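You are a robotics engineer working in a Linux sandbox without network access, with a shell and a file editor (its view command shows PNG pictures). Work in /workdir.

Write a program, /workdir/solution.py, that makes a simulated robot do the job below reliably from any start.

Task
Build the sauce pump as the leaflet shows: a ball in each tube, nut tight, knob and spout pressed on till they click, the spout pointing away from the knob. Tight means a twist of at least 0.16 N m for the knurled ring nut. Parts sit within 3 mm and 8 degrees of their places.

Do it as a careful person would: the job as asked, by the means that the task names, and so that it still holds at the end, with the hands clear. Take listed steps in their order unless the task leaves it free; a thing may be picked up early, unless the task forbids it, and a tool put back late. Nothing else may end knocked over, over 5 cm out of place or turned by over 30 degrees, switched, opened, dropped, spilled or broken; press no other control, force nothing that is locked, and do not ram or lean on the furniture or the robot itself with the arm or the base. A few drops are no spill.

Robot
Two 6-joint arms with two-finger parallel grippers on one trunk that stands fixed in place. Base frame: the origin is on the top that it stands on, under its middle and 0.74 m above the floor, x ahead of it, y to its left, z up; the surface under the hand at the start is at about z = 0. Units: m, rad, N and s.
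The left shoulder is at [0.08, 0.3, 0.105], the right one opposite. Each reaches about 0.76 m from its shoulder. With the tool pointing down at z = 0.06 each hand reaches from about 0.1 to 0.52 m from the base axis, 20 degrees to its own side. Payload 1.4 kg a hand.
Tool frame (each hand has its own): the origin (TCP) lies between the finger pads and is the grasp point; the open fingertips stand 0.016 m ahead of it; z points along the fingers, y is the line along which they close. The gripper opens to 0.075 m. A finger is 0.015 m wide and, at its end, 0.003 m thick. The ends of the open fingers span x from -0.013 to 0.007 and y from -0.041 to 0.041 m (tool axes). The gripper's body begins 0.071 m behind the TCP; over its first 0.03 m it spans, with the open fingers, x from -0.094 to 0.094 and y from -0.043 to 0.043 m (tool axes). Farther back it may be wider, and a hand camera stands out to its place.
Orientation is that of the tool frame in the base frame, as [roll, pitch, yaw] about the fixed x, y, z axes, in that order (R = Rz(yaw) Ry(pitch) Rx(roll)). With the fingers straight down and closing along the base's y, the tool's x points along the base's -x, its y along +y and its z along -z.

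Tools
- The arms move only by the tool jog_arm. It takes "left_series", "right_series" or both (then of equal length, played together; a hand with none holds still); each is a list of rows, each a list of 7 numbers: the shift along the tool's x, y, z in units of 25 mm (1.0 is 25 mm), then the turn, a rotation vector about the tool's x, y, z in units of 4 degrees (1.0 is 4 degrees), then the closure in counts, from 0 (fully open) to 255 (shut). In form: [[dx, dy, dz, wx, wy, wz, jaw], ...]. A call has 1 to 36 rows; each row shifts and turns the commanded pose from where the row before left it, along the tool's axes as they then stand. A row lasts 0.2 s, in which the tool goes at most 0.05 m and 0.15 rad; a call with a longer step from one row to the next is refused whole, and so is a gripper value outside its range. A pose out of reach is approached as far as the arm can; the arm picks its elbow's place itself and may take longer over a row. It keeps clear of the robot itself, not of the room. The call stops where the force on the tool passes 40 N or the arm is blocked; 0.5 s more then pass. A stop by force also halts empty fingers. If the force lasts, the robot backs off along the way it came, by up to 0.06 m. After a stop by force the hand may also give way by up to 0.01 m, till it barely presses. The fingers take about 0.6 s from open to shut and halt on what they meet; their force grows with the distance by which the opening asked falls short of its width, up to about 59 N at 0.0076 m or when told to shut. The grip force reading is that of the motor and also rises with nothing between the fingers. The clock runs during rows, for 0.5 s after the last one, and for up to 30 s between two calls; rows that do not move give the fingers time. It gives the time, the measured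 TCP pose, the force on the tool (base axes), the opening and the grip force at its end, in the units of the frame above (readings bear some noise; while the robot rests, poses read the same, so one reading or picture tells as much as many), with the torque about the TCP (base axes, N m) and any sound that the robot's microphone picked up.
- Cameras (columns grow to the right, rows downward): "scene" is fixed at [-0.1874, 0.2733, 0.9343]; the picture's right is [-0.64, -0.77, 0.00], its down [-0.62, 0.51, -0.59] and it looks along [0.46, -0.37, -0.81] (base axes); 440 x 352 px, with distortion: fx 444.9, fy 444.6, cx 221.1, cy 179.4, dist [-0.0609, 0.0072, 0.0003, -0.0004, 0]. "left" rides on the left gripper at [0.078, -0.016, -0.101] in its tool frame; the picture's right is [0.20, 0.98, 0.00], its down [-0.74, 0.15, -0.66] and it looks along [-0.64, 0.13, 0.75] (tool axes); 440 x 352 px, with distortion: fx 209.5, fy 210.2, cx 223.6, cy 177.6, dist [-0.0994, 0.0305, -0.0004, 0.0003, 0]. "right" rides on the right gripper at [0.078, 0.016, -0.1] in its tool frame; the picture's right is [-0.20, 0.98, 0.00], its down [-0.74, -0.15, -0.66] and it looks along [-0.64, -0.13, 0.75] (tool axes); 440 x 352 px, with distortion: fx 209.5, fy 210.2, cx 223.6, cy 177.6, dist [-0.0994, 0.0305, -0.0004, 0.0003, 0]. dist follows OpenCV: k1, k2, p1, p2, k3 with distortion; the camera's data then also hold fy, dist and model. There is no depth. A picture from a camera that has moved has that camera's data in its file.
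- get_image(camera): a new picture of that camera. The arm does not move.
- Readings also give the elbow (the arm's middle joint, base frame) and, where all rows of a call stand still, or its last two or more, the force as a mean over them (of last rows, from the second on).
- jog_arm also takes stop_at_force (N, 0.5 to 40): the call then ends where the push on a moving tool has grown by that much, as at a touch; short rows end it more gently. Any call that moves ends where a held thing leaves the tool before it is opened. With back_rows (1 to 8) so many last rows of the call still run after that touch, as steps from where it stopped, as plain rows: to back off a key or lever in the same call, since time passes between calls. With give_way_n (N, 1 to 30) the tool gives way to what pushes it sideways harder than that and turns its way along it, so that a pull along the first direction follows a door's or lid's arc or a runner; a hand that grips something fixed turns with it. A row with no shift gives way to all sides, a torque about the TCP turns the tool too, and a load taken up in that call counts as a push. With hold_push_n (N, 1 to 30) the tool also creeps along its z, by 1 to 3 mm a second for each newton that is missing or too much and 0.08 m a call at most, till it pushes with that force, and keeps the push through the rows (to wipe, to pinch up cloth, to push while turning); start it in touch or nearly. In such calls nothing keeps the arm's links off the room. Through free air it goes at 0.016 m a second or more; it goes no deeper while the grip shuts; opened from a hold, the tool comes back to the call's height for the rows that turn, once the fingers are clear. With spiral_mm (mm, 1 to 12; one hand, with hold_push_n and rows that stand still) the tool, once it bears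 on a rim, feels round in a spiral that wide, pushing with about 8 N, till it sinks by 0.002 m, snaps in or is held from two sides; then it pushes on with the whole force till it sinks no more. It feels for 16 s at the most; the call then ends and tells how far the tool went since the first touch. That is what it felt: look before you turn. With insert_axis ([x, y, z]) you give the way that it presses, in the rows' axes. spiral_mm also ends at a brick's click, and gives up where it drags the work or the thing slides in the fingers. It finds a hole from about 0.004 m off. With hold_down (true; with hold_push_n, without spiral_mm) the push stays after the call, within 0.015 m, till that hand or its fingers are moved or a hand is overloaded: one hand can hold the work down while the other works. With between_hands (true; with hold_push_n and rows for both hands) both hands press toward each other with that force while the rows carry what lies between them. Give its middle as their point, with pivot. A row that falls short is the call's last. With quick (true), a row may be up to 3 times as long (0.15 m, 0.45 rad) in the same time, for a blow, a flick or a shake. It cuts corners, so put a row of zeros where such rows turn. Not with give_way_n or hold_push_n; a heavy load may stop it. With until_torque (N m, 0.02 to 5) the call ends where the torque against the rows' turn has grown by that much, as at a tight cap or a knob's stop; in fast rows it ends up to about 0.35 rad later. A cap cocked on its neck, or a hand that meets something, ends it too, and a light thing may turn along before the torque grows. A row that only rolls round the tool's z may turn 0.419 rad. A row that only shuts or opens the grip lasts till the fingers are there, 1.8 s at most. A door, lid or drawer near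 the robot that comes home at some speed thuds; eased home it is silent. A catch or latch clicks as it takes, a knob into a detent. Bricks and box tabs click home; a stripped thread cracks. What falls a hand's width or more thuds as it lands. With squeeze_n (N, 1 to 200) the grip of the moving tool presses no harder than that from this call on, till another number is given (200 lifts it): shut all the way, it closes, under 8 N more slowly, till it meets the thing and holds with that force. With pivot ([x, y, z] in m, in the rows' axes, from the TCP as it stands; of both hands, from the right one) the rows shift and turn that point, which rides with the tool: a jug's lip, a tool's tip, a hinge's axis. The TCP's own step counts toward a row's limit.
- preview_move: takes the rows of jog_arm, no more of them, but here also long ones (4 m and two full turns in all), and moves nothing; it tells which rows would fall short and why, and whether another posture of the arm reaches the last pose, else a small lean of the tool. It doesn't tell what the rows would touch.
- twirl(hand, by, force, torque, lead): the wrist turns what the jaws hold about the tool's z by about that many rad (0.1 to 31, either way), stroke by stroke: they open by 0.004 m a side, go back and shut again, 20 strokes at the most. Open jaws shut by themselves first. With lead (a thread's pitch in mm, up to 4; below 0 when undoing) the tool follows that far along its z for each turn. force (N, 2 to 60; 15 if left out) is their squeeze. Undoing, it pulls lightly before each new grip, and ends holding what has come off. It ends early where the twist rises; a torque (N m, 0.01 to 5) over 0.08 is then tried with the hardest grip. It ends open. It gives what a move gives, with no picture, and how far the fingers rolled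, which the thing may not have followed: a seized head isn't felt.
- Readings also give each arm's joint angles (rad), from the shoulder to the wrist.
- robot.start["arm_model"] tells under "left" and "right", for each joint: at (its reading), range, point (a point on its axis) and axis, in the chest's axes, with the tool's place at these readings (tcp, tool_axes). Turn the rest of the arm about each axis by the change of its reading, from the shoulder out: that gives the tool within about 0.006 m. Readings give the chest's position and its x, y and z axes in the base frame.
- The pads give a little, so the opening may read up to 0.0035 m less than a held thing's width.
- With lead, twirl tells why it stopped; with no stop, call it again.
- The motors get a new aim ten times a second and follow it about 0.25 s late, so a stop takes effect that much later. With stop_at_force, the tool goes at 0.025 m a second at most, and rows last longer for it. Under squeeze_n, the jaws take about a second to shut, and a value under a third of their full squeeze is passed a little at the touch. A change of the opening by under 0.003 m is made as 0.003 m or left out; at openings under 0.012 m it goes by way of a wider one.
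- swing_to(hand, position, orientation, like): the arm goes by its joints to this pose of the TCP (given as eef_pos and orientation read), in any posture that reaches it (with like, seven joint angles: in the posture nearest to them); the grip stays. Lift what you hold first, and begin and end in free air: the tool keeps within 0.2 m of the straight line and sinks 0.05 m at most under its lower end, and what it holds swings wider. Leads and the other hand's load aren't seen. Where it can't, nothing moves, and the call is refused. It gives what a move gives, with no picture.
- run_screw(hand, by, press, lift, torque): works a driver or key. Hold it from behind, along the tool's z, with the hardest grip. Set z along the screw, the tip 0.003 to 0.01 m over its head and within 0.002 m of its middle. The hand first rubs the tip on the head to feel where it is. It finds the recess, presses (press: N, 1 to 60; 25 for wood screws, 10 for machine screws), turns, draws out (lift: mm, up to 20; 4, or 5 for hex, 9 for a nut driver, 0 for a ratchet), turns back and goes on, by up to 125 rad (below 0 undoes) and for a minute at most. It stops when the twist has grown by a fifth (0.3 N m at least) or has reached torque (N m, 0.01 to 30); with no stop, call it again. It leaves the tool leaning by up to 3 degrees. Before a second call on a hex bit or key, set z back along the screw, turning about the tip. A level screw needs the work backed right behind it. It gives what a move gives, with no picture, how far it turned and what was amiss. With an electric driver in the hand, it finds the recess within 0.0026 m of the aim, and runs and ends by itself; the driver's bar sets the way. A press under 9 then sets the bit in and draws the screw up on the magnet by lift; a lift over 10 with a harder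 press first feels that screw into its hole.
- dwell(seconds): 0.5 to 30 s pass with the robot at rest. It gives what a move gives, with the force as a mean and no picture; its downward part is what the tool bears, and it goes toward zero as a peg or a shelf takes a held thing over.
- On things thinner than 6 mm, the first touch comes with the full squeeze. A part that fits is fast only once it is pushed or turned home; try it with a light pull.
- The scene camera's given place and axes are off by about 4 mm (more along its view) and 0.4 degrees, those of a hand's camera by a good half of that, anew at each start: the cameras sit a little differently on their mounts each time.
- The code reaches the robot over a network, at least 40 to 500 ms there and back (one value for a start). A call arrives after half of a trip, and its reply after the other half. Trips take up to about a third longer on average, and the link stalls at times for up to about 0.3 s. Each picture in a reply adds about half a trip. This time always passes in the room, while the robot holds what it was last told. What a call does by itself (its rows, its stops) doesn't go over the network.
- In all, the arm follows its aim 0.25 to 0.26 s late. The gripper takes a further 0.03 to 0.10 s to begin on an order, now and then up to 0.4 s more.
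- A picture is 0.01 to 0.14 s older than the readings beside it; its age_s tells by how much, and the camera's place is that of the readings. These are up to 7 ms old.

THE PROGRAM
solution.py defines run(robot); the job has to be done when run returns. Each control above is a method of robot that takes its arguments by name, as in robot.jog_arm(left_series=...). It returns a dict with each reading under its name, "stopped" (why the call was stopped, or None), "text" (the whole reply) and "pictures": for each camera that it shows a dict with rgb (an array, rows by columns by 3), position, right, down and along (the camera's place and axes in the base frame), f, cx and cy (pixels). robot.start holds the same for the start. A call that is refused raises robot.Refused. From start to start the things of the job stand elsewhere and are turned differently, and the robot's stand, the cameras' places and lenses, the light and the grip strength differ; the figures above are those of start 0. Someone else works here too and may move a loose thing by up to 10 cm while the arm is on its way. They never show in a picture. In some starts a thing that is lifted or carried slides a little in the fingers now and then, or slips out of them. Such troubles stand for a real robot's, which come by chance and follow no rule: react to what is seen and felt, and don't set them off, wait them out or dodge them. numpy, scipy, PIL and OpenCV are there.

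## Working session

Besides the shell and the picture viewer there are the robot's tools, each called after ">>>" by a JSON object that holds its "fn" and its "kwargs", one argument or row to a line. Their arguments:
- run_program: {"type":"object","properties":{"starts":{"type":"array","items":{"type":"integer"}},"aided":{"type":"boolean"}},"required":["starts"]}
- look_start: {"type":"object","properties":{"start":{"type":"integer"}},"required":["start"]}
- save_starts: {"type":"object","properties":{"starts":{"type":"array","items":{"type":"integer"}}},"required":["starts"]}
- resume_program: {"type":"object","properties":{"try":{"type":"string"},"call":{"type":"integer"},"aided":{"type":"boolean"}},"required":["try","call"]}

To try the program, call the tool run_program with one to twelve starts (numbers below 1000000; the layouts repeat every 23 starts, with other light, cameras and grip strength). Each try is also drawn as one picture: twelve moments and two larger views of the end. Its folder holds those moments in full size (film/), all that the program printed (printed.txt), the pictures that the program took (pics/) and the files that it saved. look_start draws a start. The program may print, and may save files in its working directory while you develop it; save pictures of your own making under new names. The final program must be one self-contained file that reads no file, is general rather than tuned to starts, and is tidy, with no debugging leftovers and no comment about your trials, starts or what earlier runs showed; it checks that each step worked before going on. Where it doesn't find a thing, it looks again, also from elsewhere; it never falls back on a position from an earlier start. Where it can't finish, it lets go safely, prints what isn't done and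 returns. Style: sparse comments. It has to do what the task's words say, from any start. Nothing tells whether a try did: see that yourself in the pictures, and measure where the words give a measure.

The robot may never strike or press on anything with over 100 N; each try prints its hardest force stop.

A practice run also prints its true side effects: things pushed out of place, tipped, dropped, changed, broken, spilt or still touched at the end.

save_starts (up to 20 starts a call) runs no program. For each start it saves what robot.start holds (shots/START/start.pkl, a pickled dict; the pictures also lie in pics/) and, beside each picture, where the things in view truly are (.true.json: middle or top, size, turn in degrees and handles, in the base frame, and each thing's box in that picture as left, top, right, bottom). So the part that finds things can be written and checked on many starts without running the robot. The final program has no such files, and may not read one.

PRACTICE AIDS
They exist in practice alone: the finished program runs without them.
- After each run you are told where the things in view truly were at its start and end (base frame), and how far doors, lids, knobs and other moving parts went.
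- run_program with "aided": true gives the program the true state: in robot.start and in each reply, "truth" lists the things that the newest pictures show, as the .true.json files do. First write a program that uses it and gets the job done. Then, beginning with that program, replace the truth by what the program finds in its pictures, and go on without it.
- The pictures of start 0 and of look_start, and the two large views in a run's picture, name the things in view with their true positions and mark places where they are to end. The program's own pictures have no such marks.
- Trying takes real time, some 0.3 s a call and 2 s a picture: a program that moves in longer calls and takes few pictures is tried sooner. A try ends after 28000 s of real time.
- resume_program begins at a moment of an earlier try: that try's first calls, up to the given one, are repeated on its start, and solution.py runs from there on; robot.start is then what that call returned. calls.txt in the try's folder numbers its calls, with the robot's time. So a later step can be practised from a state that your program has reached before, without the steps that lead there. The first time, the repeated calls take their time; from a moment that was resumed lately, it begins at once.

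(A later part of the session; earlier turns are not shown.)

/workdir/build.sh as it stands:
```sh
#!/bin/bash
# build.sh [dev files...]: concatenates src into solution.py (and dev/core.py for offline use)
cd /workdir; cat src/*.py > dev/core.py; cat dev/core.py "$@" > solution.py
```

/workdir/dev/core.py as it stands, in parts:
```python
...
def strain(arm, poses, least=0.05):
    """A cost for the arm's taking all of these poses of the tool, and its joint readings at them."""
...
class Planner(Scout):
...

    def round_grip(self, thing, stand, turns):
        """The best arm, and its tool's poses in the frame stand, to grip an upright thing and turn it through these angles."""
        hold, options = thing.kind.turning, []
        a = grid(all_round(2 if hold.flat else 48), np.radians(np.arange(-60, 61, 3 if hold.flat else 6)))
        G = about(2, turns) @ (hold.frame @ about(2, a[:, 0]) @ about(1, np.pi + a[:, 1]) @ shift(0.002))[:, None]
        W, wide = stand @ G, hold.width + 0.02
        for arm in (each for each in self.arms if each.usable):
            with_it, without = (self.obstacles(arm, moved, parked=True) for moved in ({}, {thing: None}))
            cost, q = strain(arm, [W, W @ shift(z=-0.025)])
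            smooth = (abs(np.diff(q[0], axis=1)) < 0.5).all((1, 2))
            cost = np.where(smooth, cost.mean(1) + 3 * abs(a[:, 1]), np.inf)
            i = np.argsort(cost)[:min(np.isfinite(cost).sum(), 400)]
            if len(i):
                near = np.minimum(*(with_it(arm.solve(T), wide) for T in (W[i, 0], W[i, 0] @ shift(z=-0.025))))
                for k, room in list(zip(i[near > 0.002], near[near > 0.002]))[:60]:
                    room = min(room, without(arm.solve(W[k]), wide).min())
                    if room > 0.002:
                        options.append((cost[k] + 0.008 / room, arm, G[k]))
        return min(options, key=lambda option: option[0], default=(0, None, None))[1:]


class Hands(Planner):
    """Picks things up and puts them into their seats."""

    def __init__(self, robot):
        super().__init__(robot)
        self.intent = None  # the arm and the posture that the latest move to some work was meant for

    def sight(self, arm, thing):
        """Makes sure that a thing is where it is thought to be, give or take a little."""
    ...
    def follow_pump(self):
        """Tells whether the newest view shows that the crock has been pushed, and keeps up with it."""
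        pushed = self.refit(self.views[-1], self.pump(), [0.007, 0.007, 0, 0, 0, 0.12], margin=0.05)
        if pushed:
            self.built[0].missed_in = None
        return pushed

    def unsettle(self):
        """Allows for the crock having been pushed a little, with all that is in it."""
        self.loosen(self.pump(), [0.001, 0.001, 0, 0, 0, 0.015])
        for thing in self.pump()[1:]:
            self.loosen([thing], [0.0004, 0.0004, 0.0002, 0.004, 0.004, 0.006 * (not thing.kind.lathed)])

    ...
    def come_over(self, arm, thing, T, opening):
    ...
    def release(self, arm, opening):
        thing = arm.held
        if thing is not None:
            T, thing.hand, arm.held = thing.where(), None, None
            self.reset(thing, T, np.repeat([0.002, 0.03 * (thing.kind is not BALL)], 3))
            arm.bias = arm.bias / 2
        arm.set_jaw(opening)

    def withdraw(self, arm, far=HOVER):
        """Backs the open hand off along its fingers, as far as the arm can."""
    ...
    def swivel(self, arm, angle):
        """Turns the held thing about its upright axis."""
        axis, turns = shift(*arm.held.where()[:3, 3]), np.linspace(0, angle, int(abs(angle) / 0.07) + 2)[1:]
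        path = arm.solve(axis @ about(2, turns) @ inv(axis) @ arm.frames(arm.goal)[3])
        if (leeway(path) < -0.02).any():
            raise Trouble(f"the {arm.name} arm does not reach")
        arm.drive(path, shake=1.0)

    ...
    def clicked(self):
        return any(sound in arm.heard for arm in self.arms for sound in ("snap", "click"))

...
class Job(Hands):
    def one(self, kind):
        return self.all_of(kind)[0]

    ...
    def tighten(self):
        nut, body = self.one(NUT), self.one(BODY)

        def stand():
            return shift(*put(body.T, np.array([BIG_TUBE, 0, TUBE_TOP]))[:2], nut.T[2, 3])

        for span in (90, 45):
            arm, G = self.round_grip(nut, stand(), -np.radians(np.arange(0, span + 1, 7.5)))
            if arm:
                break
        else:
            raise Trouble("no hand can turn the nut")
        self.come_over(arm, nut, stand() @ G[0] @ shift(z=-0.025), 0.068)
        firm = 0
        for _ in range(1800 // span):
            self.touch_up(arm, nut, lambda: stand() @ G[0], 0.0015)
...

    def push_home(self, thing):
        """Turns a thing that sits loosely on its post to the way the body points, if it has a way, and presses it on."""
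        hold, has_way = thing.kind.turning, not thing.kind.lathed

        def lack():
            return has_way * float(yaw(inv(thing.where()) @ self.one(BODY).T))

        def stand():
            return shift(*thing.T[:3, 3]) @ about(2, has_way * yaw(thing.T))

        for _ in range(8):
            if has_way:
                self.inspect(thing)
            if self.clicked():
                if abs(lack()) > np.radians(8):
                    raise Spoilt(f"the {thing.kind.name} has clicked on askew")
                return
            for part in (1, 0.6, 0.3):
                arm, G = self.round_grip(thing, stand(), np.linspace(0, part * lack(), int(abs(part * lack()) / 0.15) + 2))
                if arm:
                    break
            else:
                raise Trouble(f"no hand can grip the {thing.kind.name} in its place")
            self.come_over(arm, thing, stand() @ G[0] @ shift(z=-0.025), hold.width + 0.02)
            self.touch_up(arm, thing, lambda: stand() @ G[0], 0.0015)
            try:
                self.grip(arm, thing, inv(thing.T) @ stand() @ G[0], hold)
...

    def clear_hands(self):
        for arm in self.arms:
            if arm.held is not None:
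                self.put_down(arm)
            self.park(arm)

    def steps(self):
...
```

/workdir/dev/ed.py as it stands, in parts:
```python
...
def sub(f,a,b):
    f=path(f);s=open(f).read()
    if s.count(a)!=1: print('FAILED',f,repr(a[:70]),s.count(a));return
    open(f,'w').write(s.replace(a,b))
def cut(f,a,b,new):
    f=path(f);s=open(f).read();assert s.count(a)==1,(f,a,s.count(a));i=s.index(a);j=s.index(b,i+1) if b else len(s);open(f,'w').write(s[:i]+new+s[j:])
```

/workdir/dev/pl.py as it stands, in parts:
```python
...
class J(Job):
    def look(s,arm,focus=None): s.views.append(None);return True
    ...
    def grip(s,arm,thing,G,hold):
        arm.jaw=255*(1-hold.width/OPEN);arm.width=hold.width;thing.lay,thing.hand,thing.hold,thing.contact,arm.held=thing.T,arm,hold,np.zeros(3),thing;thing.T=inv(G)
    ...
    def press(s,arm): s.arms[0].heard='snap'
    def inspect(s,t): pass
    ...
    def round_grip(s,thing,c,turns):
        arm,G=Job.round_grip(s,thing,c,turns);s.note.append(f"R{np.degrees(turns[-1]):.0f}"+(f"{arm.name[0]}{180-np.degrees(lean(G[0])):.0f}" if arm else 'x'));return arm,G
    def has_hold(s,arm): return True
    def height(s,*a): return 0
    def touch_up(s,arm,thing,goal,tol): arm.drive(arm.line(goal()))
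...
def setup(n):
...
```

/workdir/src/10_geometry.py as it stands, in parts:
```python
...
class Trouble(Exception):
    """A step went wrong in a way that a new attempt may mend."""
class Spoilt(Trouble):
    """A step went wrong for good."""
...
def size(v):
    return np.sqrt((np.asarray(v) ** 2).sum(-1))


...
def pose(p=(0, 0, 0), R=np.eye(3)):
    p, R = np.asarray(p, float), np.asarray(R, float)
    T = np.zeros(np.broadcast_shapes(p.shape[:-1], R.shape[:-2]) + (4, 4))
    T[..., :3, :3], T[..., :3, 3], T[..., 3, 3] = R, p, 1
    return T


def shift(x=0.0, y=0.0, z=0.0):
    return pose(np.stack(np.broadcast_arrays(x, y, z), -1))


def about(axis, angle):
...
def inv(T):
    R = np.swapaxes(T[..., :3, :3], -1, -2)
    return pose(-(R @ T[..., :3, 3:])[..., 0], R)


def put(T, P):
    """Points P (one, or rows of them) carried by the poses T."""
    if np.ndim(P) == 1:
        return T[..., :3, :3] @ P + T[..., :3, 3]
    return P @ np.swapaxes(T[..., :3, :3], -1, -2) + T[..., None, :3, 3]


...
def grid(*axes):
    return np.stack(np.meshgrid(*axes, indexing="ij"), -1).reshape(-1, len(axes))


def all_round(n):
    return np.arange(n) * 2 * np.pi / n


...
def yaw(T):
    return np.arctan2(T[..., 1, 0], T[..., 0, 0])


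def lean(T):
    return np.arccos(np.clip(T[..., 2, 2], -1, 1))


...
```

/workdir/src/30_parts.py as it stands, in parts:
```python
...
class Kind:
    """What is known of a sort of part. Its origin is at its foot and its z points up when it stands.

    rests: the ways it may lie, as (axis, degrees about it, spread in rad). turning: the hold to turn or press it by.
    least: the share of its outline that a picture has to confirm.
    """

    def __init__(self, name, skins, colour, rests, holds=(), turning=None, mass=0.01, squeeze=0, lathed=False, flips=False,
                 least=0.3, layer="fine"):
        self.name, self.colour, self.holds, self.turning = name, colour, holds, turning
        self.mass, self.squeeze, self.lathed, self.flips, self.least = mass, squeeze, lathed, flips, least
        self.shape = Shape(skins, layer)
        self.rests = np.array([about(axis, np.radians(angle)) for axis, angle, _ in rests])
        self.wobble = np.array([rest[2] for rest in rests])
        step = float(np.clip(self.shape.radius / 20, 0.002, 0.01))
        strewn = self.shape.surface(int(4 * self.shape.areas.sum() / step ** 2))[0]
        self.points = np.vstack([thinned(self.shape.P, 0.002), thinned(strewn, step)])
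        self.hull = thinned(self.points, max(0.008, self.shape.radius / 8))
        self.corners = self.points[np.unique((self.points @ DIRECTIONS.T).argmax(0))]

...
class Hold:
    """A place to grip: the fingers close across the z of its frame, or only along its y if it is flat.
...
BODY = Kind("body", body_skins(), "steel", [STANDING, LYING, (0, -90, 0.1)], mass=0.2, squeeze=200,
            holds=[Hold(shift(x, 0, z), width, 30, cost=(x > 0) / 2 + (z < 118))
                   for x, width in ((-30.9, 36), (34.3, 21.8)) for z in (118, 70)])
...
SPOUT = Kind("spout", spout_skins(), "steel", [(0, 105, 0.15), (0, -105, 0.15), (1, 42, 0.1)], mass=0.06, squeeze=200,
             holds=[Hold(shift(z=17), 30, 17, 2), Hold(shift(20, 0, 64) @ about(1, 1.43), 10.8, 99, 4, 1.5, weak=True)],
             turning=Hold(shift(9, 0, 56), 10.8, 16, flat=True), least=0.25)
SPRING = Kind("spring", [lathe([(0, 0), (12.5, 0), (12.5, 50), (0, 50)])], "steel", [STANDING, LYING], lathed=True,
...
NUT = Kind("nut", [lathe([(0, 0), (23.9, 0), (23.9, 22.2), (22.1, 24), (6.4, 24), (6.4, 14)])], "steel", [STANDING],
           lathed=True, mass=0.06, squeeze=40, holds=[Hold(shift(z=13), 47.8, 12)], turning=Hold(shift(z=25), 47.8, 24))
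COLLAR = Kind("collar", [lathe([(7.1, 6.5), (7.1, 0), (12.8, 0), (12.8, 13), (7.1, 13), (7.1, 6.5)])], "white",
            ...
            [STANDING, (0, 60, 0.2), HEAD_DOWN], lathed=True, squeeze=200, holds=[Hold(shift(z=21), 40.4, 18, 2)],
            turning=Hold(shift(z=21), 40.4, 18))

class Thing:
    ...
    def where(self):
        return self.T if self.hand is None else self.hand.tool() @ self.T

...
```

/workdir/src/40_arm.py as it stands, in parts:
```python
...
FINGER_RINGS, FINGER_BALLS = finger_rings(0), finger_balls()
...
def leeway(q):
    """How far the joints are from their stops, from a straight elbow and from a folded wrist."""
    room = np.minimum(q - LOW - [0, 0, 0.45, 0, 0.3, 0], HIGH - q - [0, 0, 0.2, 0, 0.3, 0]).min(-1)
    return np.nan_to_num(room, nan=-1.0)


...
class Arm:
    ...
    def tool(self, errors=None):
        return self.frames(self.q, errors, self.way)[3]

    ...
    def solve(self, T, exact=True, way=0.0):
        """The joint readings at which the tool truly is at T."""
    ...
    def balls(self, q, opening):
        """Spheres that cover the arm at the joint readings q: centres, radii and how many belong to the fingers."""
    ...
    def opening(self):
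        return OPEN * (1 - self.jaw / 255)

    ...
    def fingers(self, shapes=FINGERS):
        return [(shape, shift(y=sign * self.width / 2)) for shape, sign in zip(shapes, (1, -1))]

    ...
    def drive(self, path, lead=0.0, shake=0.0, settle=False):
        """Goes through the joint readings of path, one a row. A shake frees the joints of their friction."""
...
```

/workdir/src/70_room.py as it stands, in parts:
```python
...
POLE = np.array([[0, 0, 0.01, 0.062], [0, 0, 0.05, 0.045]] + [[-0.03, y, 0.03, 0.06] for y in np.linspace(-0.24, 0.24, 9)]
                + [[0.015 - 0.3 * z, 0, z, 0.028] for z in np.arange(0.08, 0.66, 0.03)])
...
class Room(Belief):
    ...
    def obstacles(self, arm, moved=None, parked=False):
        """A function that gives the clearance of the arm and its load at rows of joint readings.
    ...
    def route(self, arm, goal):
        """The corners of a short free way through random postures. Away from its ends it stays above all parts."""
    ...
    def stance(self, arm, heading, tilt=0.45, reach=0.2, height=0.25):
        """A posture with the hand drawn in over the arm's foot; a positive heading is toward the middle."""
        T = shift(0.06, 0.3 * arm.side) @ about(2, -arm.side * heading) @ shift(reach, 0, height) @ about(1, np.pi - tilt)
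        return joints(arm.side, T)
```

```bash
cd /workdir; cat src/60_belief.py
```

```text
# ---------------------------------------------------------------- what is known

def doubt(T, spans, point=None):
    """The covariance of a nudge of T, from spans along and about the axes through a point."""
    G = np.eye(6) if point is None else lever(T[:3, 3] - point)
    return G @ np.diag(np.square(spans)) @ G.T


def resting(across, turn=0.0):
    return [across, across, 0.0002, 0.002, 0.002, turn]


class Belief:
    """A Kalman filter over the errors of both arms and the poses of all things."""

    def __init__(self, robot):
        self.robot, self.things, self.built = robot, [], []
        self.arms = [Arm(robot, "left"), Arm(robot, "right")]
        self.slots = {arm: np.arange(len(DOUBT)) + k * len(DOUBT) for k, arm in enumerate(self.arms)}
        self.P = np.diag(np.tile(DOUBT, 2) ** 2)
        for arm in self.arms:
            self.update(self.arm_slopes(arm)[0][:3], np.eye(3) / 0.005 ** 2, np.zeros(3))
        self.unlearned = self.P.copy()

    def other(self, arm):
        return self.arms[arm is self.arms[0]]

    def add(self, kind, T, spans):
        thing = Thing(kind, T)
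        self.slots[thing] = np.arange(6) + len(self.P)
        self.P = np.pad(self.P, (0, 6))
        self.things.append(thing)
        self.reset(thing, T, spans)
        return thing

    def reset(self, thing, T, spans, point=None):
        i = self.slots[thing]
        thing.T, self.P[i], self.P[:, i] = T, 0, 0
        self.P[np.ix_(i, i)] = doubt(T, spans, point)

    def loosen(self, things, spans, point=None):
        """Allows for the things having moved as one."""
        point = things[0].T[:3, 3] if point is None else point
        i = np.concatenate([self.slots[t] for t in things])
        G = np.vstack([lever(t.T[:3, 3] - point) for t in things])
        self.P[np.ix_(i, i)] += G @ np.diag(np.square(spans)) @ G.T

    def snapshot(self):
        return self.P.copy(), [arm.errors.copy() for arm in self.arms], [thing.T for thing in self.things]

    def restore(self, snapshot):
        self.P, errors, poses = snapshot
        for arm, each in zip(self.arms, errors):
            arm.errors = each
        for thing, T in zip(self.things, poses):
            thing.T = T

    def age(self, arm):
        """The errors that go with an arm's posture fade as it moves."""
        for name, far in (("drift", size(arm.travelled) / 0.8), ("slack", arm.travelled / 0.006)):
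            i, keep = self.slots[arm][SLOT[name]], np.exp(-far) * np.ones(6)
            arm.errors[SLOT[name]] *= keep
            self.P[i] *= keep[:, None]
            self.P[:, i] *= keep
            self.P[i, i] += (1 - keep ** 2) * DOUBT[SLOT[name]] ** 2
        arm.travelled = np.zeros(6)

    def arm_slopes(self, arm):
        """How the state nudges an arm's tool and its camera."""
        errors = arm.errors + np.vstack([np.zeros(len(DOUBT)), np.eye(len(DOUBT)) * 1e-5])
        tool = arm.tool(errors)
        slopes = np.zeros((2, 6, len(self.P)))
        for A, T in zip(slopes, (tool, tool @ arm.eye(errors))):
            A[:, self.slots[arm]] = gap(T[0], T[1:]).T / 1e-5
        return slopes

    def slopes(self, thing):
        A = np.zeros((6, len(self.P)))
        if thing.hand is None:
            A[:, self.slots[thing]] = np.eye(6)
            return A
        R = thing.hand.tool()[:3, :3]
        A[:, self.slots[thing]] = np.kron(np.eye(2), R)
        return A + lever(R @ thing.T[:3, 3]) @ self.arm_slopes(thing.hand)[0]

    def update(self, A, H, g):
        cross = self.P @ A.T
        gain = cross @ np.linalg.inv(np.eye(len(A)) + H @ A @ cross)
        self.P -= gain @ H @ cross.T
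        self.P = (self.P + self.P.T) / 2
        x = gain @ g
        for arm in self.arms:
            arm.errors += x[self.slots[arm]]
        for thing in self.things:
            thing.T = nudge(thing.T, x[self.slots[thing]])

    def photograph(self, arm):
        reply = self.robot.get_image(camera=arm.name)
        picture = reply["pictures"][arm.name]
        arm.listen(reply)
        arm.now_at(joints(arm.side, seen_pose(picture) @ inv(arm.mount)))
        for each in self.arms:
            self.age(each)
        return View(picture, arm, self.other(arm).solids())

    def unlearn(self):
        self.P = np.pad(self.unlearned, (0, len(self.P) - len(self.unlearned)))
        for arm in self.arms:
            arm.errors = np.zeros(len(DOUBT))
            if arm.usable:
                self.sight_fingers(arm.first_view)

    def sight_fingers(self, view):
        """Finds from the fingers' outlines how the camera sits on its mount."""
        arm, camera = view.arm, view.T
        pair = Shape([put(shift(y=T[1, 3] * 1000), rings) for rings, (_, T) in zip(FINGER_RINGS, view.fingers)])
        pair.sharp[:] = False
        view.T, view.free, others, view.others = arm.eye(), np.ones_like(view.free), view.others, []
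        view.free[ROWS - 16:] = False
        A = np.zeros((6, len(self.P)))
        A[:, self.slots[arm][SLOT["mount"]]] = -lever(-view.T[:3, 3])
        _, H, g, support, _, _ = fit([(view, pair, np.eye(4), [])], A @ self.P @ A.T)
        if support[0] > 0.3:
            self.update(A, H[0], g[0])
        view.T, view.others = camera, others
        view.mask_fingers()

    def observe(self, view, things, sure=0):
        """Measures things in the arm's present view. Tells which are there and which are plainly not.

        If they are sure to be there, it takes the best of that many fits.
        """
        arm, solids = view.arm, {t: (t.kind.shape, t.where()) for t in self.things}
        view.T, view.found = arm.tool() @ arm.eye(), 0.0
        things = [t for t in things if view.sees(view.project(put(t.where(), t.kind.hull))).mean() > 0.1
                  and size(t.where()[:3, 3] - view.T[:3, 3]) < 0.25 + 12 * t.kind.shape.radius]
        if not things:
            return {}
        camera = self.arm_slopes(arm)[1]
        A = np.array([self.slopes(t) - lever(t.where()[:3, 3] - view.T[:3, 3]) @ camera for t in things])
        items = [(view, *solids[t], [solids[other] for other in solids if other is not t]) for t in things]
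        fits = [fit(items, np.vstack(A) @ self.P @ np.vstack(A).T) for _ in range(max(sure, 1))]
        _, H, g, support, length, blur = max(fits, key=lambda each: (each[3] - 0.15) @ each[4])
        good = (support > [t.kind.least for t in things]) & (length > 20)
        if blur > 5 and not sure and (support * length)[good].sum() < 0.35 * length.sum() + 7 * blur:
            good[:] = False
        if good.any():
            self.update(np.vstack(A[good]), block_diag(*H[good]), g[good].ravel())
            view.T, view.found = arm.tool() @ arm.eye(), (support ** 2 * length)[good].sum()
        verdicts = {}
        for thing, ok, share, shown in zip(things, good, support, length):
            view.shares[thing] = share, shown
            far = size(put(thing.where(), thing.kind.shape.middle) - view.T[:3, 3])
            plain = shown > min(650 * thing.kind.shape.radius / far, 200) and far < 0.28 + 2 * thing.kind.shape.radius
            if ok or (plain and share < 0.5 * thing.kind.least):
                verdicts[thing] = bool(ok)
        return verdicts

    def share(self, view, things):
        """How much of the things' outlines the view has confirmed, and their length in pixels."""
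        support, length = np.reshape([view.shares.get(thing, (0, 0)) for thing in things], (-1, 2)).T
        return support @ length / (length.sum() + 1e-9), length.sum()

    def refit(self, view, things, spans, point=None, margin=0.08, farthest=0.03):
        """Fits things anew as if they had moved as one, and keeps the outcome if it is clearly better."""
        before, kept, first, share = self.snapshot(), (dict(view.shares), view.T), things[0].T, self.share(view, things)[0]
        point = first[:3, 3] if point is None else point
        self.loosen(things, spans, point)
        found = any(self.observe(view, things, 1 if share > 0.5 else 3).values())
        moved = size(put(things[0].T @ inv(first), point) - point)
        if found and moved < farthest and self.share(view, things)[0] > max(share + 0.08, things[0].kind.least + margin):
            return True
        self.restore(before)
        view.shares, view.T = kept
        return False

    def review(self, views):
        """Measures all things in earlier views."""
        for view in views:
            arm = view.arm
            now = arm.q, arm.way
            arm.now_at(view.q)
            arm.way = view.way
            self.age(arm)
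            self.observe(view, self.things)
            arm.now_at(now[0])
            arm.way = now[1]

    def calibrate(self, views):
        """Fits the arms and the standing things anew to the views, in several orders, and keeps the best outcome."""
        outcomes, poses = [], [t.T for t in self.things]
        shown = np.array([sum(v.sees(v.project(put(t.T, t.kind.hull))).mean() for t in self.things) for v in views])
        for attempt in range(4):
            self.unlearn()
            for thing, T in zip(self.things, poses):
                self.reset(thing, T, resting(0.02, 0.07 * (not thing.kind.lathed)))
            order = [views[i] for i in np.argsort(-shown * RANDOM.uniform(1 - 0.3 * attempt, 1, len(views)))]
            self.review(order)
            self.review([view for view in order if not view.found] + order[:4])
            outcomes.append((sum(view.found for view in views), self.snapshot()))
        self.restore(max(outcomes, key=lambda outcome: outcome[0])[1])
        self.review(views)
```

```bash
cd /workdir; cat dev/ed.py; dev/py - <<'E'
from ed import *
cut('85','    def round_grip(self','class Hands(Planner)','''    def round_grip(self, thing, stand, turns):
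        """The best arm, hold and tool's poses in the frame stand, to grip an upright thing and turn it through these angles."""
        options = []
        for hold in thing.kind.turning:
            a = grid(all_round(2 if hold.flat else 48), np.radians(np.arange(-60, 61, 3 if hold.flat else 6)))
            G = hold.frame @ about(2, a[:, 0]) @ about(1, np.pi + a[:, 1]) @ shift(0.002)
            if not hold.flat:
                limbs = thing.kind.points[size(thing.kind.points - hold.frame[:3, 3]) > hold.width / 2 + 0.013]
                pads = np.vstack([(FINGER_BALLS[:, :3] + [0, hold.width / 2, 0]) * [1, y, 1] for y in (-1, 1)])
                free = (cKDTree(limbs).query(put(G, pads))[0] - np.tile(FINGER_BALLS[:, 3], 2)).min(1) > 0.004
                a, G = a[free], G[free]
            G = about(2, turns) @ G[:, None]
            W, wide = stand @ G, hold.width + 0.02
            for arm in (each for each in self.arms if each.usable):
                with_it, without = (self.obstacles(arm, moved, parked=True) for moved in ({}, {thing: None}))
                cost, q = strain(arm, [W, W @ shift(z=-0.025)])
                smooth = (abs(np.diff(q[0], axis=1)) < 0.5).all((1, 2))
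                cost = np.where(smooth, cost.mean(1) + 3 * abs(a[:, 1]) + hold.cost, np.inf)
                i = np.argsort(cost)[:min(np.isfinite(cost).sum(), 400)]
                if len(i):
                    near = np.minimum(*(with_it(arm.solve(T), wide) for T in (W[i, 0], W[i, 0] @ shift(z=-0.025))))
                    for k, room in list(zip(i[near > 0.002], near[near > 0.002]))[:60]:
                        room = min(room, without(arm.solve(W[k]), wide).min())
                        if room > 0.002:
                            options.append((cost[k] + 0.008 / room, arm, hold, G[k]))
        return min(options, key=lambda option: option[0], default=(0, None, None, None))[1:]


''')
sub('30','turning=Hold(shift(9, 0, 56), 10.8, 16, flat=True), least','turning=[Hold(shift(9, 0, 56), 10.8, 16, flat=True), Hold(shift(z=19), 30, 17, cost=4)], least')
sub('30','turning=Hold(shift(z=25), 47.8, 24))','turning=[Hold(shift(z=25), 47.8, 24)])')
sub('30','turning=Hold(shift(z=21), 40.4, 18))','turning=[Hold(shift(z=21), 40.4, 18)])')
sub('30','holds=(), turning=None,','holds=(), turning=(),')
sub('30','turning: the hold to turn','turning: the holds to turn')
sub('90','arm, G = self.round_grip(nut','arm, _, G = self.round_grip(nut')
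sub('90','arm, G = self.round_grip(thing','arm, hold, G = self.round_grip(thing')
sub('90','hold, has_way = thing.kind.turning, not thing.kind.lathed','has_way = not thing.kind.lathed')
sub('dev/pl.py','''arm,G=Job.round_grip(s,thing,c,turns);s.note.append(f"R{np.degrees(turns[-1]):.0f}"+(f"{arm.name[0]}{180-np.degrees(lean(G[0])):.0f}" if arm else 'x'));return arm,G''','''arm,h,G=Job.round_grip(s,thing,c,turns);s.note.append(f"R{np.degrees(turns[-1]):.0f}"+(f"{arm.name[0]}{180-np.degrees(lean(G[0])):.0f}{'F'*h.flat}" if arm else 'x'))
        if thing.kind is SPOUT: s.note.append('['+''.join(['x' if r[0] is None else 'sF'[r[1].flat] for r in [Job.round_grip(s,thing,shift(*thing.T[:3,3])@about(2,yaw(s.one(BODY).T)),np.zeros(2))]])+']')
        return arm,h,G''')
E
./build.sh; (dev/py pl.py 1 6 11 3 4 5 2 12 13 14 15 > /tmp/a1.txt 2>&1 &) ; dev/py pl.py 16 17 18 19 20 21 22 7 8 9 10 0 > /tmp/a2.txt 2>&1; cat /tmp/a1.txt /tmp/a2.txt
```

```text
import glob
def path(f): return glob.glob(f'/workdir/src/{f}_*.py')[0] if f.isdigit() else '/workdir/'+f
def sub(f,a,b):
    f=path(f);s=open(f).read()
    if s.count(a)!=1: print('FAILED',f,repr(a[:70]),s.count(a));return
    open(f,'w').write(s.replace(a,b))
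def cut(f,a,b,new):
    f=path(f);s=open(f).read();assert s.count(a)==1,(f,a,s.count(a));i=s.index(a);j=s.index(b,i+1) if b else len(s);open(f,'w').write(s[:i]+new+s[j:])
1 bod:l30 bal:r8 bal:? spr:r15 plu:r22 lid:l10~,r25 nut:l30 nut:R-90r12 fir:r22 sec:r22 kno:r22 kno:R-0r24 spo:r60 spo:R50x,[s],R30r24,[s],R20r21F,[F] han: 48
6 bod:r30 bal:? bal:? spr:r22 plu:l30 lid:l35 nut:l30 nut:R-90r12 fir:r30 sec:r30 kno:r30 kno:R-0l30 spo:r15~,l75 spo:R-10r42,[F] han: 32
11 bod:r22 bal:r15 bal:? spr:r22 plu:r22 lid:l0~,l30 nut:r22 nut:R-90r12 fir:r22 sec:r22 kno:r22 kno:R-0r24 spo:r60 spo:R130x,[s],R78x,[s],R39r12F,[s],R91x,[s],R55x,[s],R27r18F,[s],R64x,[s],R38x,[s],R19r24F,[s],R45x,[s],R27r6,[s],R18x,[F],R11l33F,[F],R7l36F,[F] han: 49
3 bod:r22 bal:r15 bal:? spr:r22 plu:r30 lid:l30 nut:r22 nut:R-90r12 fir:r22 sec:r22 kno:r22 kno:R0r24 spo:r22 spo:R130x,[F],R78r27F,[F],R52l48F,[s] han: 29
4 bod:r30 bal:? bal:? spr:r22 plu:r30 lid:l10~,r35 nut:r30 nut:R-90r12 fir:r22 sec:r22 kno:r22 kno:R0r24 spo:r75 spo:R-20l27F,[F] han: 41
5 bod:r22 bal:r22 bal:r8 spr:r15 plu:r22 lid:l45 nut:r22 nut:R-90r12 fir:r30 sec:r22 kno:r22 kno:R0r24 spo:r10~,r75 spo:R-10l33F,[F] han: 46
2 bod:l52 bal:l22 bal:? spr:l38 plu:l45 lid:!and can take the lid to its place nut:l38 nut:R-90l30 fir:r0~,r0~,r0~,r0~,!collar does not come into a good grip sec:r0~,r0~,r0~,r0~,!collar does not come into a good grip kno:l38 kno:R-0l30 spo:l60 spo:R90l57F,[s] han: 52
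12 bod:r22 bal:r8 bal:? spr:r15 plu:r30 lid:l45 nut:r22 nut:R-90r12 fir:r22 sec:r22 kno:r22 kno:R-0r24 spo:r22~,r60 spo:R130x,[x],R78x,[x],R39x,[x],!and can grip the spout in its place han: 42
13 bod:l30 bal:r8 bal:r15 spr:r15 plu:r30 lid:l0~,r25 nut:r22 nut:R-90r12 fir:r38 sec:r22 kno:r22 kno:R-0r24 spo:r60 spo:R130x,[F],R78x,[F],R39r54,[F],R91x,[s],R55x,[s],R27l27F,[s],R64x,[s],R38x,[s],R19r18,[s],R45r24F,[s] han: 60
14 bod:r22 bal:r15 bal:r15 spr:r30 plu:r22 lid:l10~,l35 nut:r22 nut:R-90r12 fir:r22 sec:r22 kno:r22 kno:R-0r24 spo:r75 spo:R-10l24F,[F] han: 56
16 bod:r22 bal:r8 bal:r15 spr:r15 plu:r30 lid:l30 nut:r22 nut:R-90r12 fir:r22 sec:? kno:r22 kno:R0r24 spo:r52 spo:R110x,[s],R66x,[s],R33x,[s],!and can grip the spout in its place han: 24
17 bod:r22 bal:r8 bal:r15 spr:r22 plu:r22 lid:l5~,l35 nut:r22 nut:R-90r12 fir:r22 sec:r22 kno:r22 kno:R0r24 spo:r0~,l75 spo:R10r18F,[F] han: 65
18 bod:r22 bal:r7 bal:? spr:r22 plu:r22 lid:r30 nut:r22 nut:R-90r12 fir:r22 sec:r22 kno:r22 kno:R-0r24 spo:r60 spo:R50r24F,[x] han: 25
19 bod:r22 bal:r8 bal:r15 spr:? plu:l22 lid:l30 nut:l22 nut:R-90l12 fir:r22 sec:r22 kno:r22 kno:R-0r24 spo:r22~,r60 spo:R90r24F,[s] han: 27
20 bod:r22 bal:r15 bal:r15 spr:r22 plu:r30 lid:l10~,l30 nut:r22 nut:R-90r12 fir:r22 sec:r22 kno:r22 kno:R-0r24 spo:r7~,r60 spo:R130x,[F],R78x,[F],R39x,[F],!and can grip the spout in its place han: 47
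21 bod:r38 bal:r15 bal:r15 spr:? plu:?list index out of range lid:l5~,r25 nut:?list index out of range nut:R-90x,R-45x,!and can turn the nut fir:?list index out of range sec:?list index out of range kno:?list index out of range kno:R0r0 spo:r22 spo:R-40r18F,[s] han: 25
22 bod:r22 bal:r8 bal:r8 spr:r22 plu:r30 lid:l10~,r20 nut:r22 nut:R-90r12 fir:r22 sec:? kno:r30 kno:R0r24 spo:r38 spo:R-70x,[s],R-42l42F,[s],R-28r15F,[s] han: 43
7 bod:r38 bal:r8 bal:? spr:r22 plu:r22 lid:l10~,r30 nut:r22 nut:R-90r12 fir:r0~,r22 sec:r38 kno:r22 kno:R0r24 spo:r0~,l75 spo:R0r18F,[F] han: 69
8 bod:r22 bal:r15 bal:? spr:r22 plu:r30 lid:l10~,l35 nut:r22 nut:R-90r12 fir:r22 sec:r22 kno:r22 kno:R-0r24 spo:r17~,l75 spo:R60x,[s],R36r18F,[s],R24l30F,[s] han: 55
9 bod:r30 bal:r8 bal:r8 spr:r22 plu:r30 lid:l10~,r35 nut:r22 nut:R-90r12 fir:r22 sec:r22 kno:r22 kno:R0r24 spo:r38 spo:R-90r15F,[s] han: 51
10 bod:r30 bal:r15 bal:? spr:r22 plu:r30 lid:l35 nut:r22 nut:R-90r18 fir:r38 sec:r22 kno:r22 kno:R0r24 spo:r22 spo:R130x,[F],R78r27F,[F],R52l42F,[s] han: 27
0 bod:r22 bal:r15 bal:r15 spr:r75 plu:r30 lid:l35 nut:r30 nut:R-90r12 fir:r22 sec:r22 kno:r22 kno:R0r24 spo:r75 spo:R-10l27F,[F] han: 34
```

```bash
cd /workdir; cat /tmp/a1.txt | tail -1; dev/py - <<'E'
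from ed import *
cut('85','    def round_grip(self','class Hands(Planner)','''    def best_way(self, thing, W, cost, opening):
        """The best of the ways W for a hand to come to a thing and move it: its cost, the arm and its index."""
        best = np.inf, None, None
        for arm in (each for each in self.arms if each.usable):
            with_it, without = (self.obstacles(arm, moved, parked=True) for moved in ({}, {thing: None}))
            effort, q = strain(arm, [W, W @ shift(z=-0.025)])
            total = np.where((abs(np.diff(q[0], axis=1)) < 0.5).all((1, 2)), effort.mean(1) + cost, np.inf)
            i = np.argsort(total)[:min(np.isfinite(total).sum(), 400)]
            if len(i):
                near = np.minimum(*(with_it(arm.solve(T), opening) for T in (W[i, 0], W[i, 0] @ shift(z=-0.025))))
                for k, room in list(zip(i[near > 0.002], near[near > 0.002]))[:60]:
                    room = min(room, without(arm.solve(W[k]), opening).min())
                    if room > 0.002 and total[k] + 0.008 / room < best[0]:
                        best = total[k] + 0.008 / room, arm, k
        return best

    def round_grip(self, thing, stand, angle):
        """The best arm, hold and tool's poses in the frame stand, to grip an upright thing and turn it by this angle."""
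        options = []
        for hold in thing.kind.turning:
            a = grid(all_round(2 if hold.flat else 48), np.radians(np.arange(-60, 61, 3 if hold.flat else 6)))
            G = hold.frame @ about(2, a[:, 0]) @ about(1, np.pi + a[:, 1]) @ shift(0.002)
            limbs = thing.kind.points[size(thing.kind.points - hold.frame[:3, 3]) > hold.width / 2 + 0.013]
            pads = np.vstack([(FINGER_BALLS[:, :3] + [0, hold.width / 2, 0]) * [1, y, 1] for y in (-1, 1)])
            free = hold.flat | ((cKDTree(limbs).query(put(G, pads))[0] - np.tile(FINGER_BALLS[:, 3], 2)).min(1) > 0.004)
            G = about(2, np.linspace(0, angle, int(abs(angle) / 0.13) + 1)) @ G[free, None]
            cost, arm, k = self.best_way(thing, stand @ G, 3 * abs(a[free, 1]) + hold.cost, hold.width + 0.02)
            options += [(cost, arm, hold, G[k])] if arm else []
        return min(options, key=lambda option: option[0], default=(0, None, None, None))[1:]

    def round_push(self, thing, stand, angle):
        """The best arm and tool's poses in the frame stand, to swing the spout's pipe round with the shut fingers."""
        a = grid(all_round(12), np.radians([15, 30, 45]), all_round(12), [0, 0.6])
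        turns = np.linspace(-0.5 * np.sign(angle), angle - 0.25 * np.sign(angle), int(abs(angle) / 0.08) + 5)
        tips = pose(put(about(2, turns), np.array([0.05, 0, 0.056])))
        leans = about(2, a[:, :1] + a[:, 3:] * turns) @ (about(1, np.pi + a[:, 1]) @ about(2, a[:, 2]))[:, None]
        G = tips @ leans @ shift(z=-0.016)
        _, arm, k = self.best_way(thing, stand @ G, 3 * a[:, 1], 0.0)
        return arm, G[k]


''')
sub('90','self.round_grip(nut, stand(), -np.radians(np.arange(0, span + 1, 7.5)))','self.round_grip(nut, stand(), -np.radians(span))')
cut('90','    def push_home(self','    def clear_hands','''    def swing(self, thing, angle):
        """Pushes the spout's pipe round by about this angle, or by as much of it as a hand can."""

        def stand():
            return shift(*thing.T[:3, 3]) @ about(2, yaw(thing.T))

        for part in (1, 0.5, 0.25):
            arm, G = self.round_push(thing, stand(), part * angle)
            if arm:
                break
        else:
            raise Trouble(f"no hand can swing the {thing.kind.name} round")
        self.come_over(arm, thing, stand() @ G[0] @ shift(z=-0.025), 0.0)
        self.touch_up(arm, thing, lambda: stand() @ G[0], 0.002)
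        arm.drive(arm.solve(stand() @ G[1:]), shake=1.0)
        thing.T = thing.T @ about(2, part * angle)
        self.withdraw(arm)
        self.unsettle()

    def push_home(self, thing):
        """Turns a thing that sits loosely on its post to the way the body points, if it has a way, and presses it on."""
        has_way = not thing.kind.lathed

        def lack():
            return has_way * float(yaw(inv(thing.where()) @ self.one(BODY).T))

        def stand():
            return shift(*thing.T[:3, 3]) @ about(2, has_way * yaw(thing.T))

        for _ in range(8):
            if has_way:
                self.inspect(thing)
            if self.clicked():
                if abs(lack()) > np.radians(8):
                    raise Spoilt(f"the {thing.kind.name} has clicked on askew")
                return
            arm, hold, G = self.round_grip(thing, stand(), lack()) if abs(lack()) < 0.4 else (None, None, None)
            if arm is None and abs(lack()) < 0.05:
                raise Trouble(f"no hand can grip the {thing.kind.name} in its place")
            if arm is None:
                self.swing(thing, lack())
                continue
            self.come_over(arm, thing, stand() @ G[0] @ shift(z=-0.025), hold.width + 0.02)
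            self.touch_up(arm, thing, lambda: stand() @ G[0], 0.0015)
            try:
                self.grip(arm, thing, inv(thing.T) @ stand() @ G[0], hold)
                for _ in range(3):
                    if abs(lack()) > 0.025:
                        self.swivel(arm, lack())
                        self.unsettle()
                        self.look(arm)
                        self.follow_pump()
                if abs(lack()) < 0.06:
                    self.press(arm)
            finally:
                self.release(arm, hold.width + 0.02)
                self.withdraw(arm)
                self.unsettle()
        raise Trouble(f"the {thing.kind.name} does not click on as it should")

''')
cut('dev/pl.py','    def round_grip(s','    def has_hold','''    def round_grip(s,thing,c,turn):
        arm,h,G=Job.round_grip(s,thing,c,turn);s.note.append(f"R{np.degrees(turn):.0f}"+(f"{arm.name[0]}{180-np.degrees(lean(G[0])):.0f}{'F'*h.flat}" if arm else 'x'));return arm,h,G
    def round_push(s,thing,c,turn):
        arm,G=Job.round_push(s,thing,c,turn);s.note.append(f"P{np.degrees(turn):.0f}"+(f"{arm.name[0]}{180-np.degrees(lean(G[0])):.0f}" if arm else 'x'));return arm,G
''')
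E
./build.sh; (dev/py pl.py 1 11 12 13 3 > /tmp/a1.txt 2>&1 &) ; dev/py pl.py 16 20 22 10 9 18 > /tmp/a2.txt 2>&1; sleep 20; cat /tmp/a1.txt /tmp/a2.txt | sed 's/bod.*nut:R/R/'
```

```text
15 bod:l30 bal:r8 bal:!and can take the ball to its place spr:r22 plu:l30 lid:l10~,l30 nut:r22 nut:R-90r12 fir:r22 sec:r22 kno:r22 kno:R0r24 spo:r15~,l60 spo:R90x,[s],R54x,[s],R27l24F,[s],R63x,[s],R38x,[s],R19r0,[s],R44r18F,[x] han: 47
1 R-90r12 fir:r22 sec:r22 kno:r22 kno:R-0r24 spo:r60 spo:P50l30,R-0r18F han: 40
11 R-90r12 fir:r22 sec:r22 kno:r22 kno:R-0r24 spo:r60 spo:P130r30,R0l36F han: 31
12 R-90r12 fir:r22 sec:r22 kno:r22 kno:R-0r24 spo:r22~,r60 spo:P130r30,R-0x,!and can grip the spout in its place han: 31
13 R-90r12 fir:r38 sec:r22 kno:r22 kno:R-0r24 spo:r60 spo:P130r30,R-0r15F han: 38
3 R-90r12 fir:r22 sec:r22 kno:r22 kno:R0r24 spo:r22 spo:P130l30,R0l21F han: 29
16 R-90r12 fir:r22 sec:? kno:r22 kno:R0r24 spo:r52 spo:P110l30,!right arm finds no free way han: 22
20 R-90r12 fir:r22 sec:r22 kno:r22 kno:R-0r24 spo:r0~,r60 spo:P130r30,R0l27F han: 42
22 R-90r12 fir:r22 sec:? kno:r30 kno:R0r24 spo:r38 spo:P-70r15,R-0r15F han: 30
10 R-90r18 fir:r38 sec:r22 kno:r22 kno:R0r24 spo:r22 spo:P130l30,R0l24F han: 20
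9 R-90r12 fir:r22 sec:r22 kno:r22 kno:R0r24 spo:r38 spo:P-90r15,R-0r18F han: 43
18 R-90r12 fir:r22 sec:r22 kno:r22 kno:R-0r24 spo:r60 spo:P50l30,R-0r18F han: 29
```

```bash
cd /workdir; cat > dev/_t.py <<'E'
from pl import *
import pickle
def upto(n,k):
    j=setup(n)
    for name,step in j.steps()[1:k]:
        try: step()
        except (ValueError,IndexError): pass
    return j
E
dev/py - <<'E'
from _t import *
j=upto(12,14);t=j.one(SPOUT);b=j.one(BODY)
print('body',b.T[:3,3],np.degrees(yaw(b.T)),'spout',t.T[:3,3])
t.T=shift(*t.T[:3,3])@about(2,yaw(b.T))
h=SPOUT.turning[0]
a=grid(all_round(2),np.radians(np.arange(-60,61,10)))
G=h.frame@about(2,a[:,0])@about(1,np.pi+a[:,1])@shift(.002);W=t.T@G
for arm in j.arms:
    c,q=strain(arm,[W,W@shift(z=-.025)]);cl=j.obstacles(arm,parked=True)
    for k in range(len(a)):
        if np.isfinite(q[0,k]).all() and leeway(q[0,k])>-.2: print(arm.name,np.degrees(a[k]).round(),c[k].round(2),leeway(q[:,k]).round(2),q[0,k].round(2),cl(np.nan_to_num(q[:,k]),.03).round(4))
E
```

```text
body [ 0.359 -0.17   0.008] -75.0 spout [ 0.368 -0.203  0.121]
left [  0. -60.] 2.02 [0.69 0.78] [ 0.95  0.59  1.18  0.35  1.27 -0.18] [-0.013 -0.013]
left [  0. -50.] 1.74 [0.25 0.34] [ 0.97  0.78  0.73  0.78  1.31 -0.22] [-0.013 -0.001]
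right [  0. -40.] inf [-0.18 -0.31] [0.5  0.3  1.32 1.72 2.24 1.88] [-0.001  0.009]
right [  0. -30.] inf [-0.11 -0.23] [0.42 0.26 1.33 1.64 2.09 1.75] [0.01  0.011]
right [  0. -20.] inf [-0.06 -0.18] [0.33 0.23 1.34 1.59 1.92 1.64] [0.009 0.01 ]
right [  0. -10.] inf [-0.03 -0.14] [0.24 0.22 1.36 1.56 1.75 1.55] [0.009 0.01 ]
right [0. 0.] inf [-0.01 -0.13] [0.15 0.22 1.37 1.55 1.57 1.46] [0.009 0.01 ]
right [ 0. 10.] inf [-0.01 -0.13] [0.06 0.24 1.38 1.55 1.4  1.37] [0.01 0.01]
right [ 0. 20.] inf [-0.03 -0.14] [-0.01  0.28  1.4   1.56  1.24  1.28] [0.008 0.01 ]
right [ 0. 30.] inf [-0.06 -0.17] [-0.08  0.33  1.41  1.59  1.08  1.18] [0.008 0.01 ]
right [ 0. 40.] inf [-0.1  -0.22] [-0.13  0.39  1.43  1.64  0.94  1.07] [0.008 0.01 ]
right [ 0. 50.] inf [-0.17 -0.29] [-0.17  0.46  1.44  1.7   0.8   0.95] [0.007 0.01 ]
right [180. -40.] inf [-0.16 -0.28] [ 0.05  0.29  1.34  1.69  0.89 -1.85] [0.009 0.01 ]
right [180. -30.] inf [-0.09 -0.21] [ 0.13  0.25  1.35  1.62  1.05 -1.72] [0.009 0.01 ]
right [180. -20.] inf [-0.05 -0.16] [ 0.22  0.22  1.35  1.58  1.22 -1.61] [0.009 0.01 ]
right [180. -10.] inf [-0.02 -0.14] [ 0.32  0.22  1.36  1.56  1.4  -1.52] [0.007 0.01 ]
right [180.   0.] inf [-0.02 -0.13] [ 0.41  0.23  1.36  1.55  1.57 -1.43] [-0.003  0.01 ]
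right [180.  10.] inf [-0.02 -0.13] [ 0.49  0.25  1.37  1.56  1.74 -1.34] [-0.007  0.002]
right [180.  20.] inf [-0.04 -0.16] [ 0.57  0.29  1.38  1.58  1.9  -1.25] [-0.013 -0.006]
right [180.  30.] inf [-0.08 -0.19] [ 0.63  0.34  1.39  1.61  2.06 -1.15] [-0.013 -0.007]
right [180.  40.] inf [-0.13 -0.24] [ 0.68  0.41  1.4   1.66  2.2  -1.04] [-0.017 -0.006]
right [180.  50.] inf [-0.2  -0.31] [ 0.72  0.48  1.41  1.73  2.33 -0.92] [-0.017 -0.01 ]
```

```bash
cd /workdir; dev/py - <<'E'
from _t import *
import traceback
j=upto(16,14)
try: j.push_home(j.one(SPOUT))
except Trouble: traceback.print_exc()
print(j.note[-4:])
for a in j.arms: print(a.name,a.q.round(2),a.parked,a.tool()[:3,3].round(3),j.obstacles(a)(a.q[None]))
a,q=j.intent;print(a.name,q.round(2),leeway(q),a.opening(),a.width,j.obstacles(a)(q[None]),j.obstacles(a,parked=True)(q[None]))
E
```

```text
['r22', 'R0r24', 'r52', 'P110l30']
left [-0.4  -0.38  1.62  1.45  1.57  0.  ] True [0.244 0.378 0.25 ] [0.051]
right [-0.32 -0.96  2.58  1.42  0.66  1.7 ] False [ 0.177 -0.172  0.164] [0.005]
right [-0.32 -0.96  2.55  1.44  0.66  1.7 ] 0.09286983650511549 0.04 0.04 [0.] [0.]Traceback (most recent call last):
  File "<stdin>", line 4, in <module>
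  File "/workdir/dev/core.py", line 2387, in push_home
    self.swing(thing, lack())
    ~~~~~~~~~~^^^^^^^^^^^^^^^
  File "/workdir/dev/core.py", line 2359, in swing
    self.come_over(arm, thing, stand() @ G[0] @ shift(z=-0.025), 0.0)
    ~~~~~~~~~~~~~~^^^^^^^^^^^^^^^^^^^^^^^^^^^^^^^^^^^^^^^^^^^^^^^^^^^
  File "/workdir/dev/core.py", line 1913, in come_over
    self.go_to(arm, T)
    ~~~~~~~~~~^^^^^^^^
  File "/workdir/dev/core.py", line 1907, in go_to
    self.park(self.other(arm))
    ~~~~~~~~~^^^^^^^^^^^^^^^^^
  File "/workdir/dev/core.py", line 1217, in park
    self.travel(arm, q[self.first_clear(arm, q, 0.03) or 0])
    ~~~~~~~~~~~^^^^^^^^^^^^^^^^^^^^^^^^^^^^^^^^^^^^^^^^^^^^^
  File "/workdir/dev/core.py", line 1201, in travel
    corners, path = self.route(arm, goal), []
                    ~~~~~~~~~~^^^^^^^^^^^
  File "/workdir/dev/core.py", line 1196, in route
    raise Trouble(f"the {arm.name} arm finds no free way")
core.Trouble: the right arm finds no free way
```

```bash
cd /workdir; dev/py - <<'E'
from ed import *
cut('85','''            a = grid(all_round(2 if hold.flat else 48)''','''            options += [''','''            a = grid(all_round(2 if hold.flat else 48), np.radians(np.arange(-60, 61, 6)),
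                     np.radians(np.arange(-24, 25, 8) if hold.flat else [0]))
            G = hold.frame @ about(0, a[:, 2]) @ about(2, a[:, 0]) @ about(1, np.pi + a[:, 1]) @ shift(0.002, 0, -hold.deepest)
            pads = np.vstack([(FINGER_BALLS[:, :3] + [0, hold.width / 2, 0]) * [1, y, 1] for y in (-1, 1)])
            free = (cKDTree(thing.kind.points).query(put(G, pads))[0] - np.tile(FINGER_BALLS[:, 3], 2)).min(1) > -0.0008
            G = about(2, np.linspace(0, angle, int(abs(angle) / 0.13) + 1)) @ G[free, None]
            cost, arm, k = self.best_way(thing, stand @ G, abs(a[free]) @ [0, 3, 5] + hold.cost, hold.width + 0.02)
''')
sub('30','turning=[Hold(shift(9, 0, 56), 10.8, 16, flat=True), Hold(shift(z=19), 30, 17, cost=4)], least','''turning=[Hold(shift(9, 0, 56), 10.8, 16, flat=True),
                      Hold(shift(17, 0, 63.6) @ about(1, -0.14), 10.8, 16, 5, 1.5, flat=True)], least''')
sub('dev/pl.py',"{'F'*h.flat}","{'FP'[thing.kind.turning.index(h)]*h.flat}")
E
./build.sh; (dev/py pl.py 12 11 3 > /tmp/a1.txt 2>&1 &) ;dev/py - <<'E'
from _t import *
import traceback
j=upto(16,14);a=j.arms[1]
cl=j.obstacles(a);q=a.q
c,r,f=a.balls(q[None],a.width);c=c[0]
for t in j.things:
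    d=cKDTree(put(t.T,t.kind.points)).query(c)[0]-r
    if d.min()<.03: print(t.kind.name,d.min().round(4),d.argmin()-f)
d=(size(c[:-7,None]-POLE[:,:3])-POLE[:,3]-r[:-7,None]);print('pole',d.min(),np.unravel_index(d.argmin(),d.shape),f,len(r))
print('sh',size(c[-7:,None]-c[None,[0,f//2,-18]]).min()-.08)
for h in (-.4,0,.4,.8):
    g=j.stance(a,h);print(h,g.round(2),cl(g[None]),cl(np.linspace(q,g,12)).round(3))
for k in range(4):
    try: print(j.route(a,j.stance(a,-.4)).round(2))
    except Trouble: print('no')
E
cat /tmp/a1.txt
```

```text
body 0.0132 -62
lid 0.0273 -13
nut 0.028 -58
spout 0.0051 -119
pole 0.10392861763833809 (np.int64(124), np.int64(2)) 124 197
sh 0.09371872838822799
-0.4 [-0.4  -0.38  1.62  1.45  1.57  0.  ] [0.051] [ 0.005 -0.     0.002  0.014  0.03   0.052  0.07   0.078  0.073  0.061  0.053  0.051]
0 [ 0.   -0.38  1.62  1.45  1.57  0.  ] [0.051] [0.005 0.002 0.003 0.009 0.018 0.031 0.049 0.063 0.073 0.061 0.053 0.051]
0.4 [ 0.4  -0.38  1.62  1.45  1.57 -0.  ] [0.051] [0.005 0.006 0.008 0.009 0.009 0.012 0.017 0.025 0.036 0.05  0.053 0.051]
0.8 [ 0.8  -0.38  1.62  1.45  1.57  0.  ] [0.018] [ 0.005  0.004 -0.    -0.001  0.002  0.007  0.011  0.014  0.018  0.018  0.016  0.018]
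no
no
no
no
```

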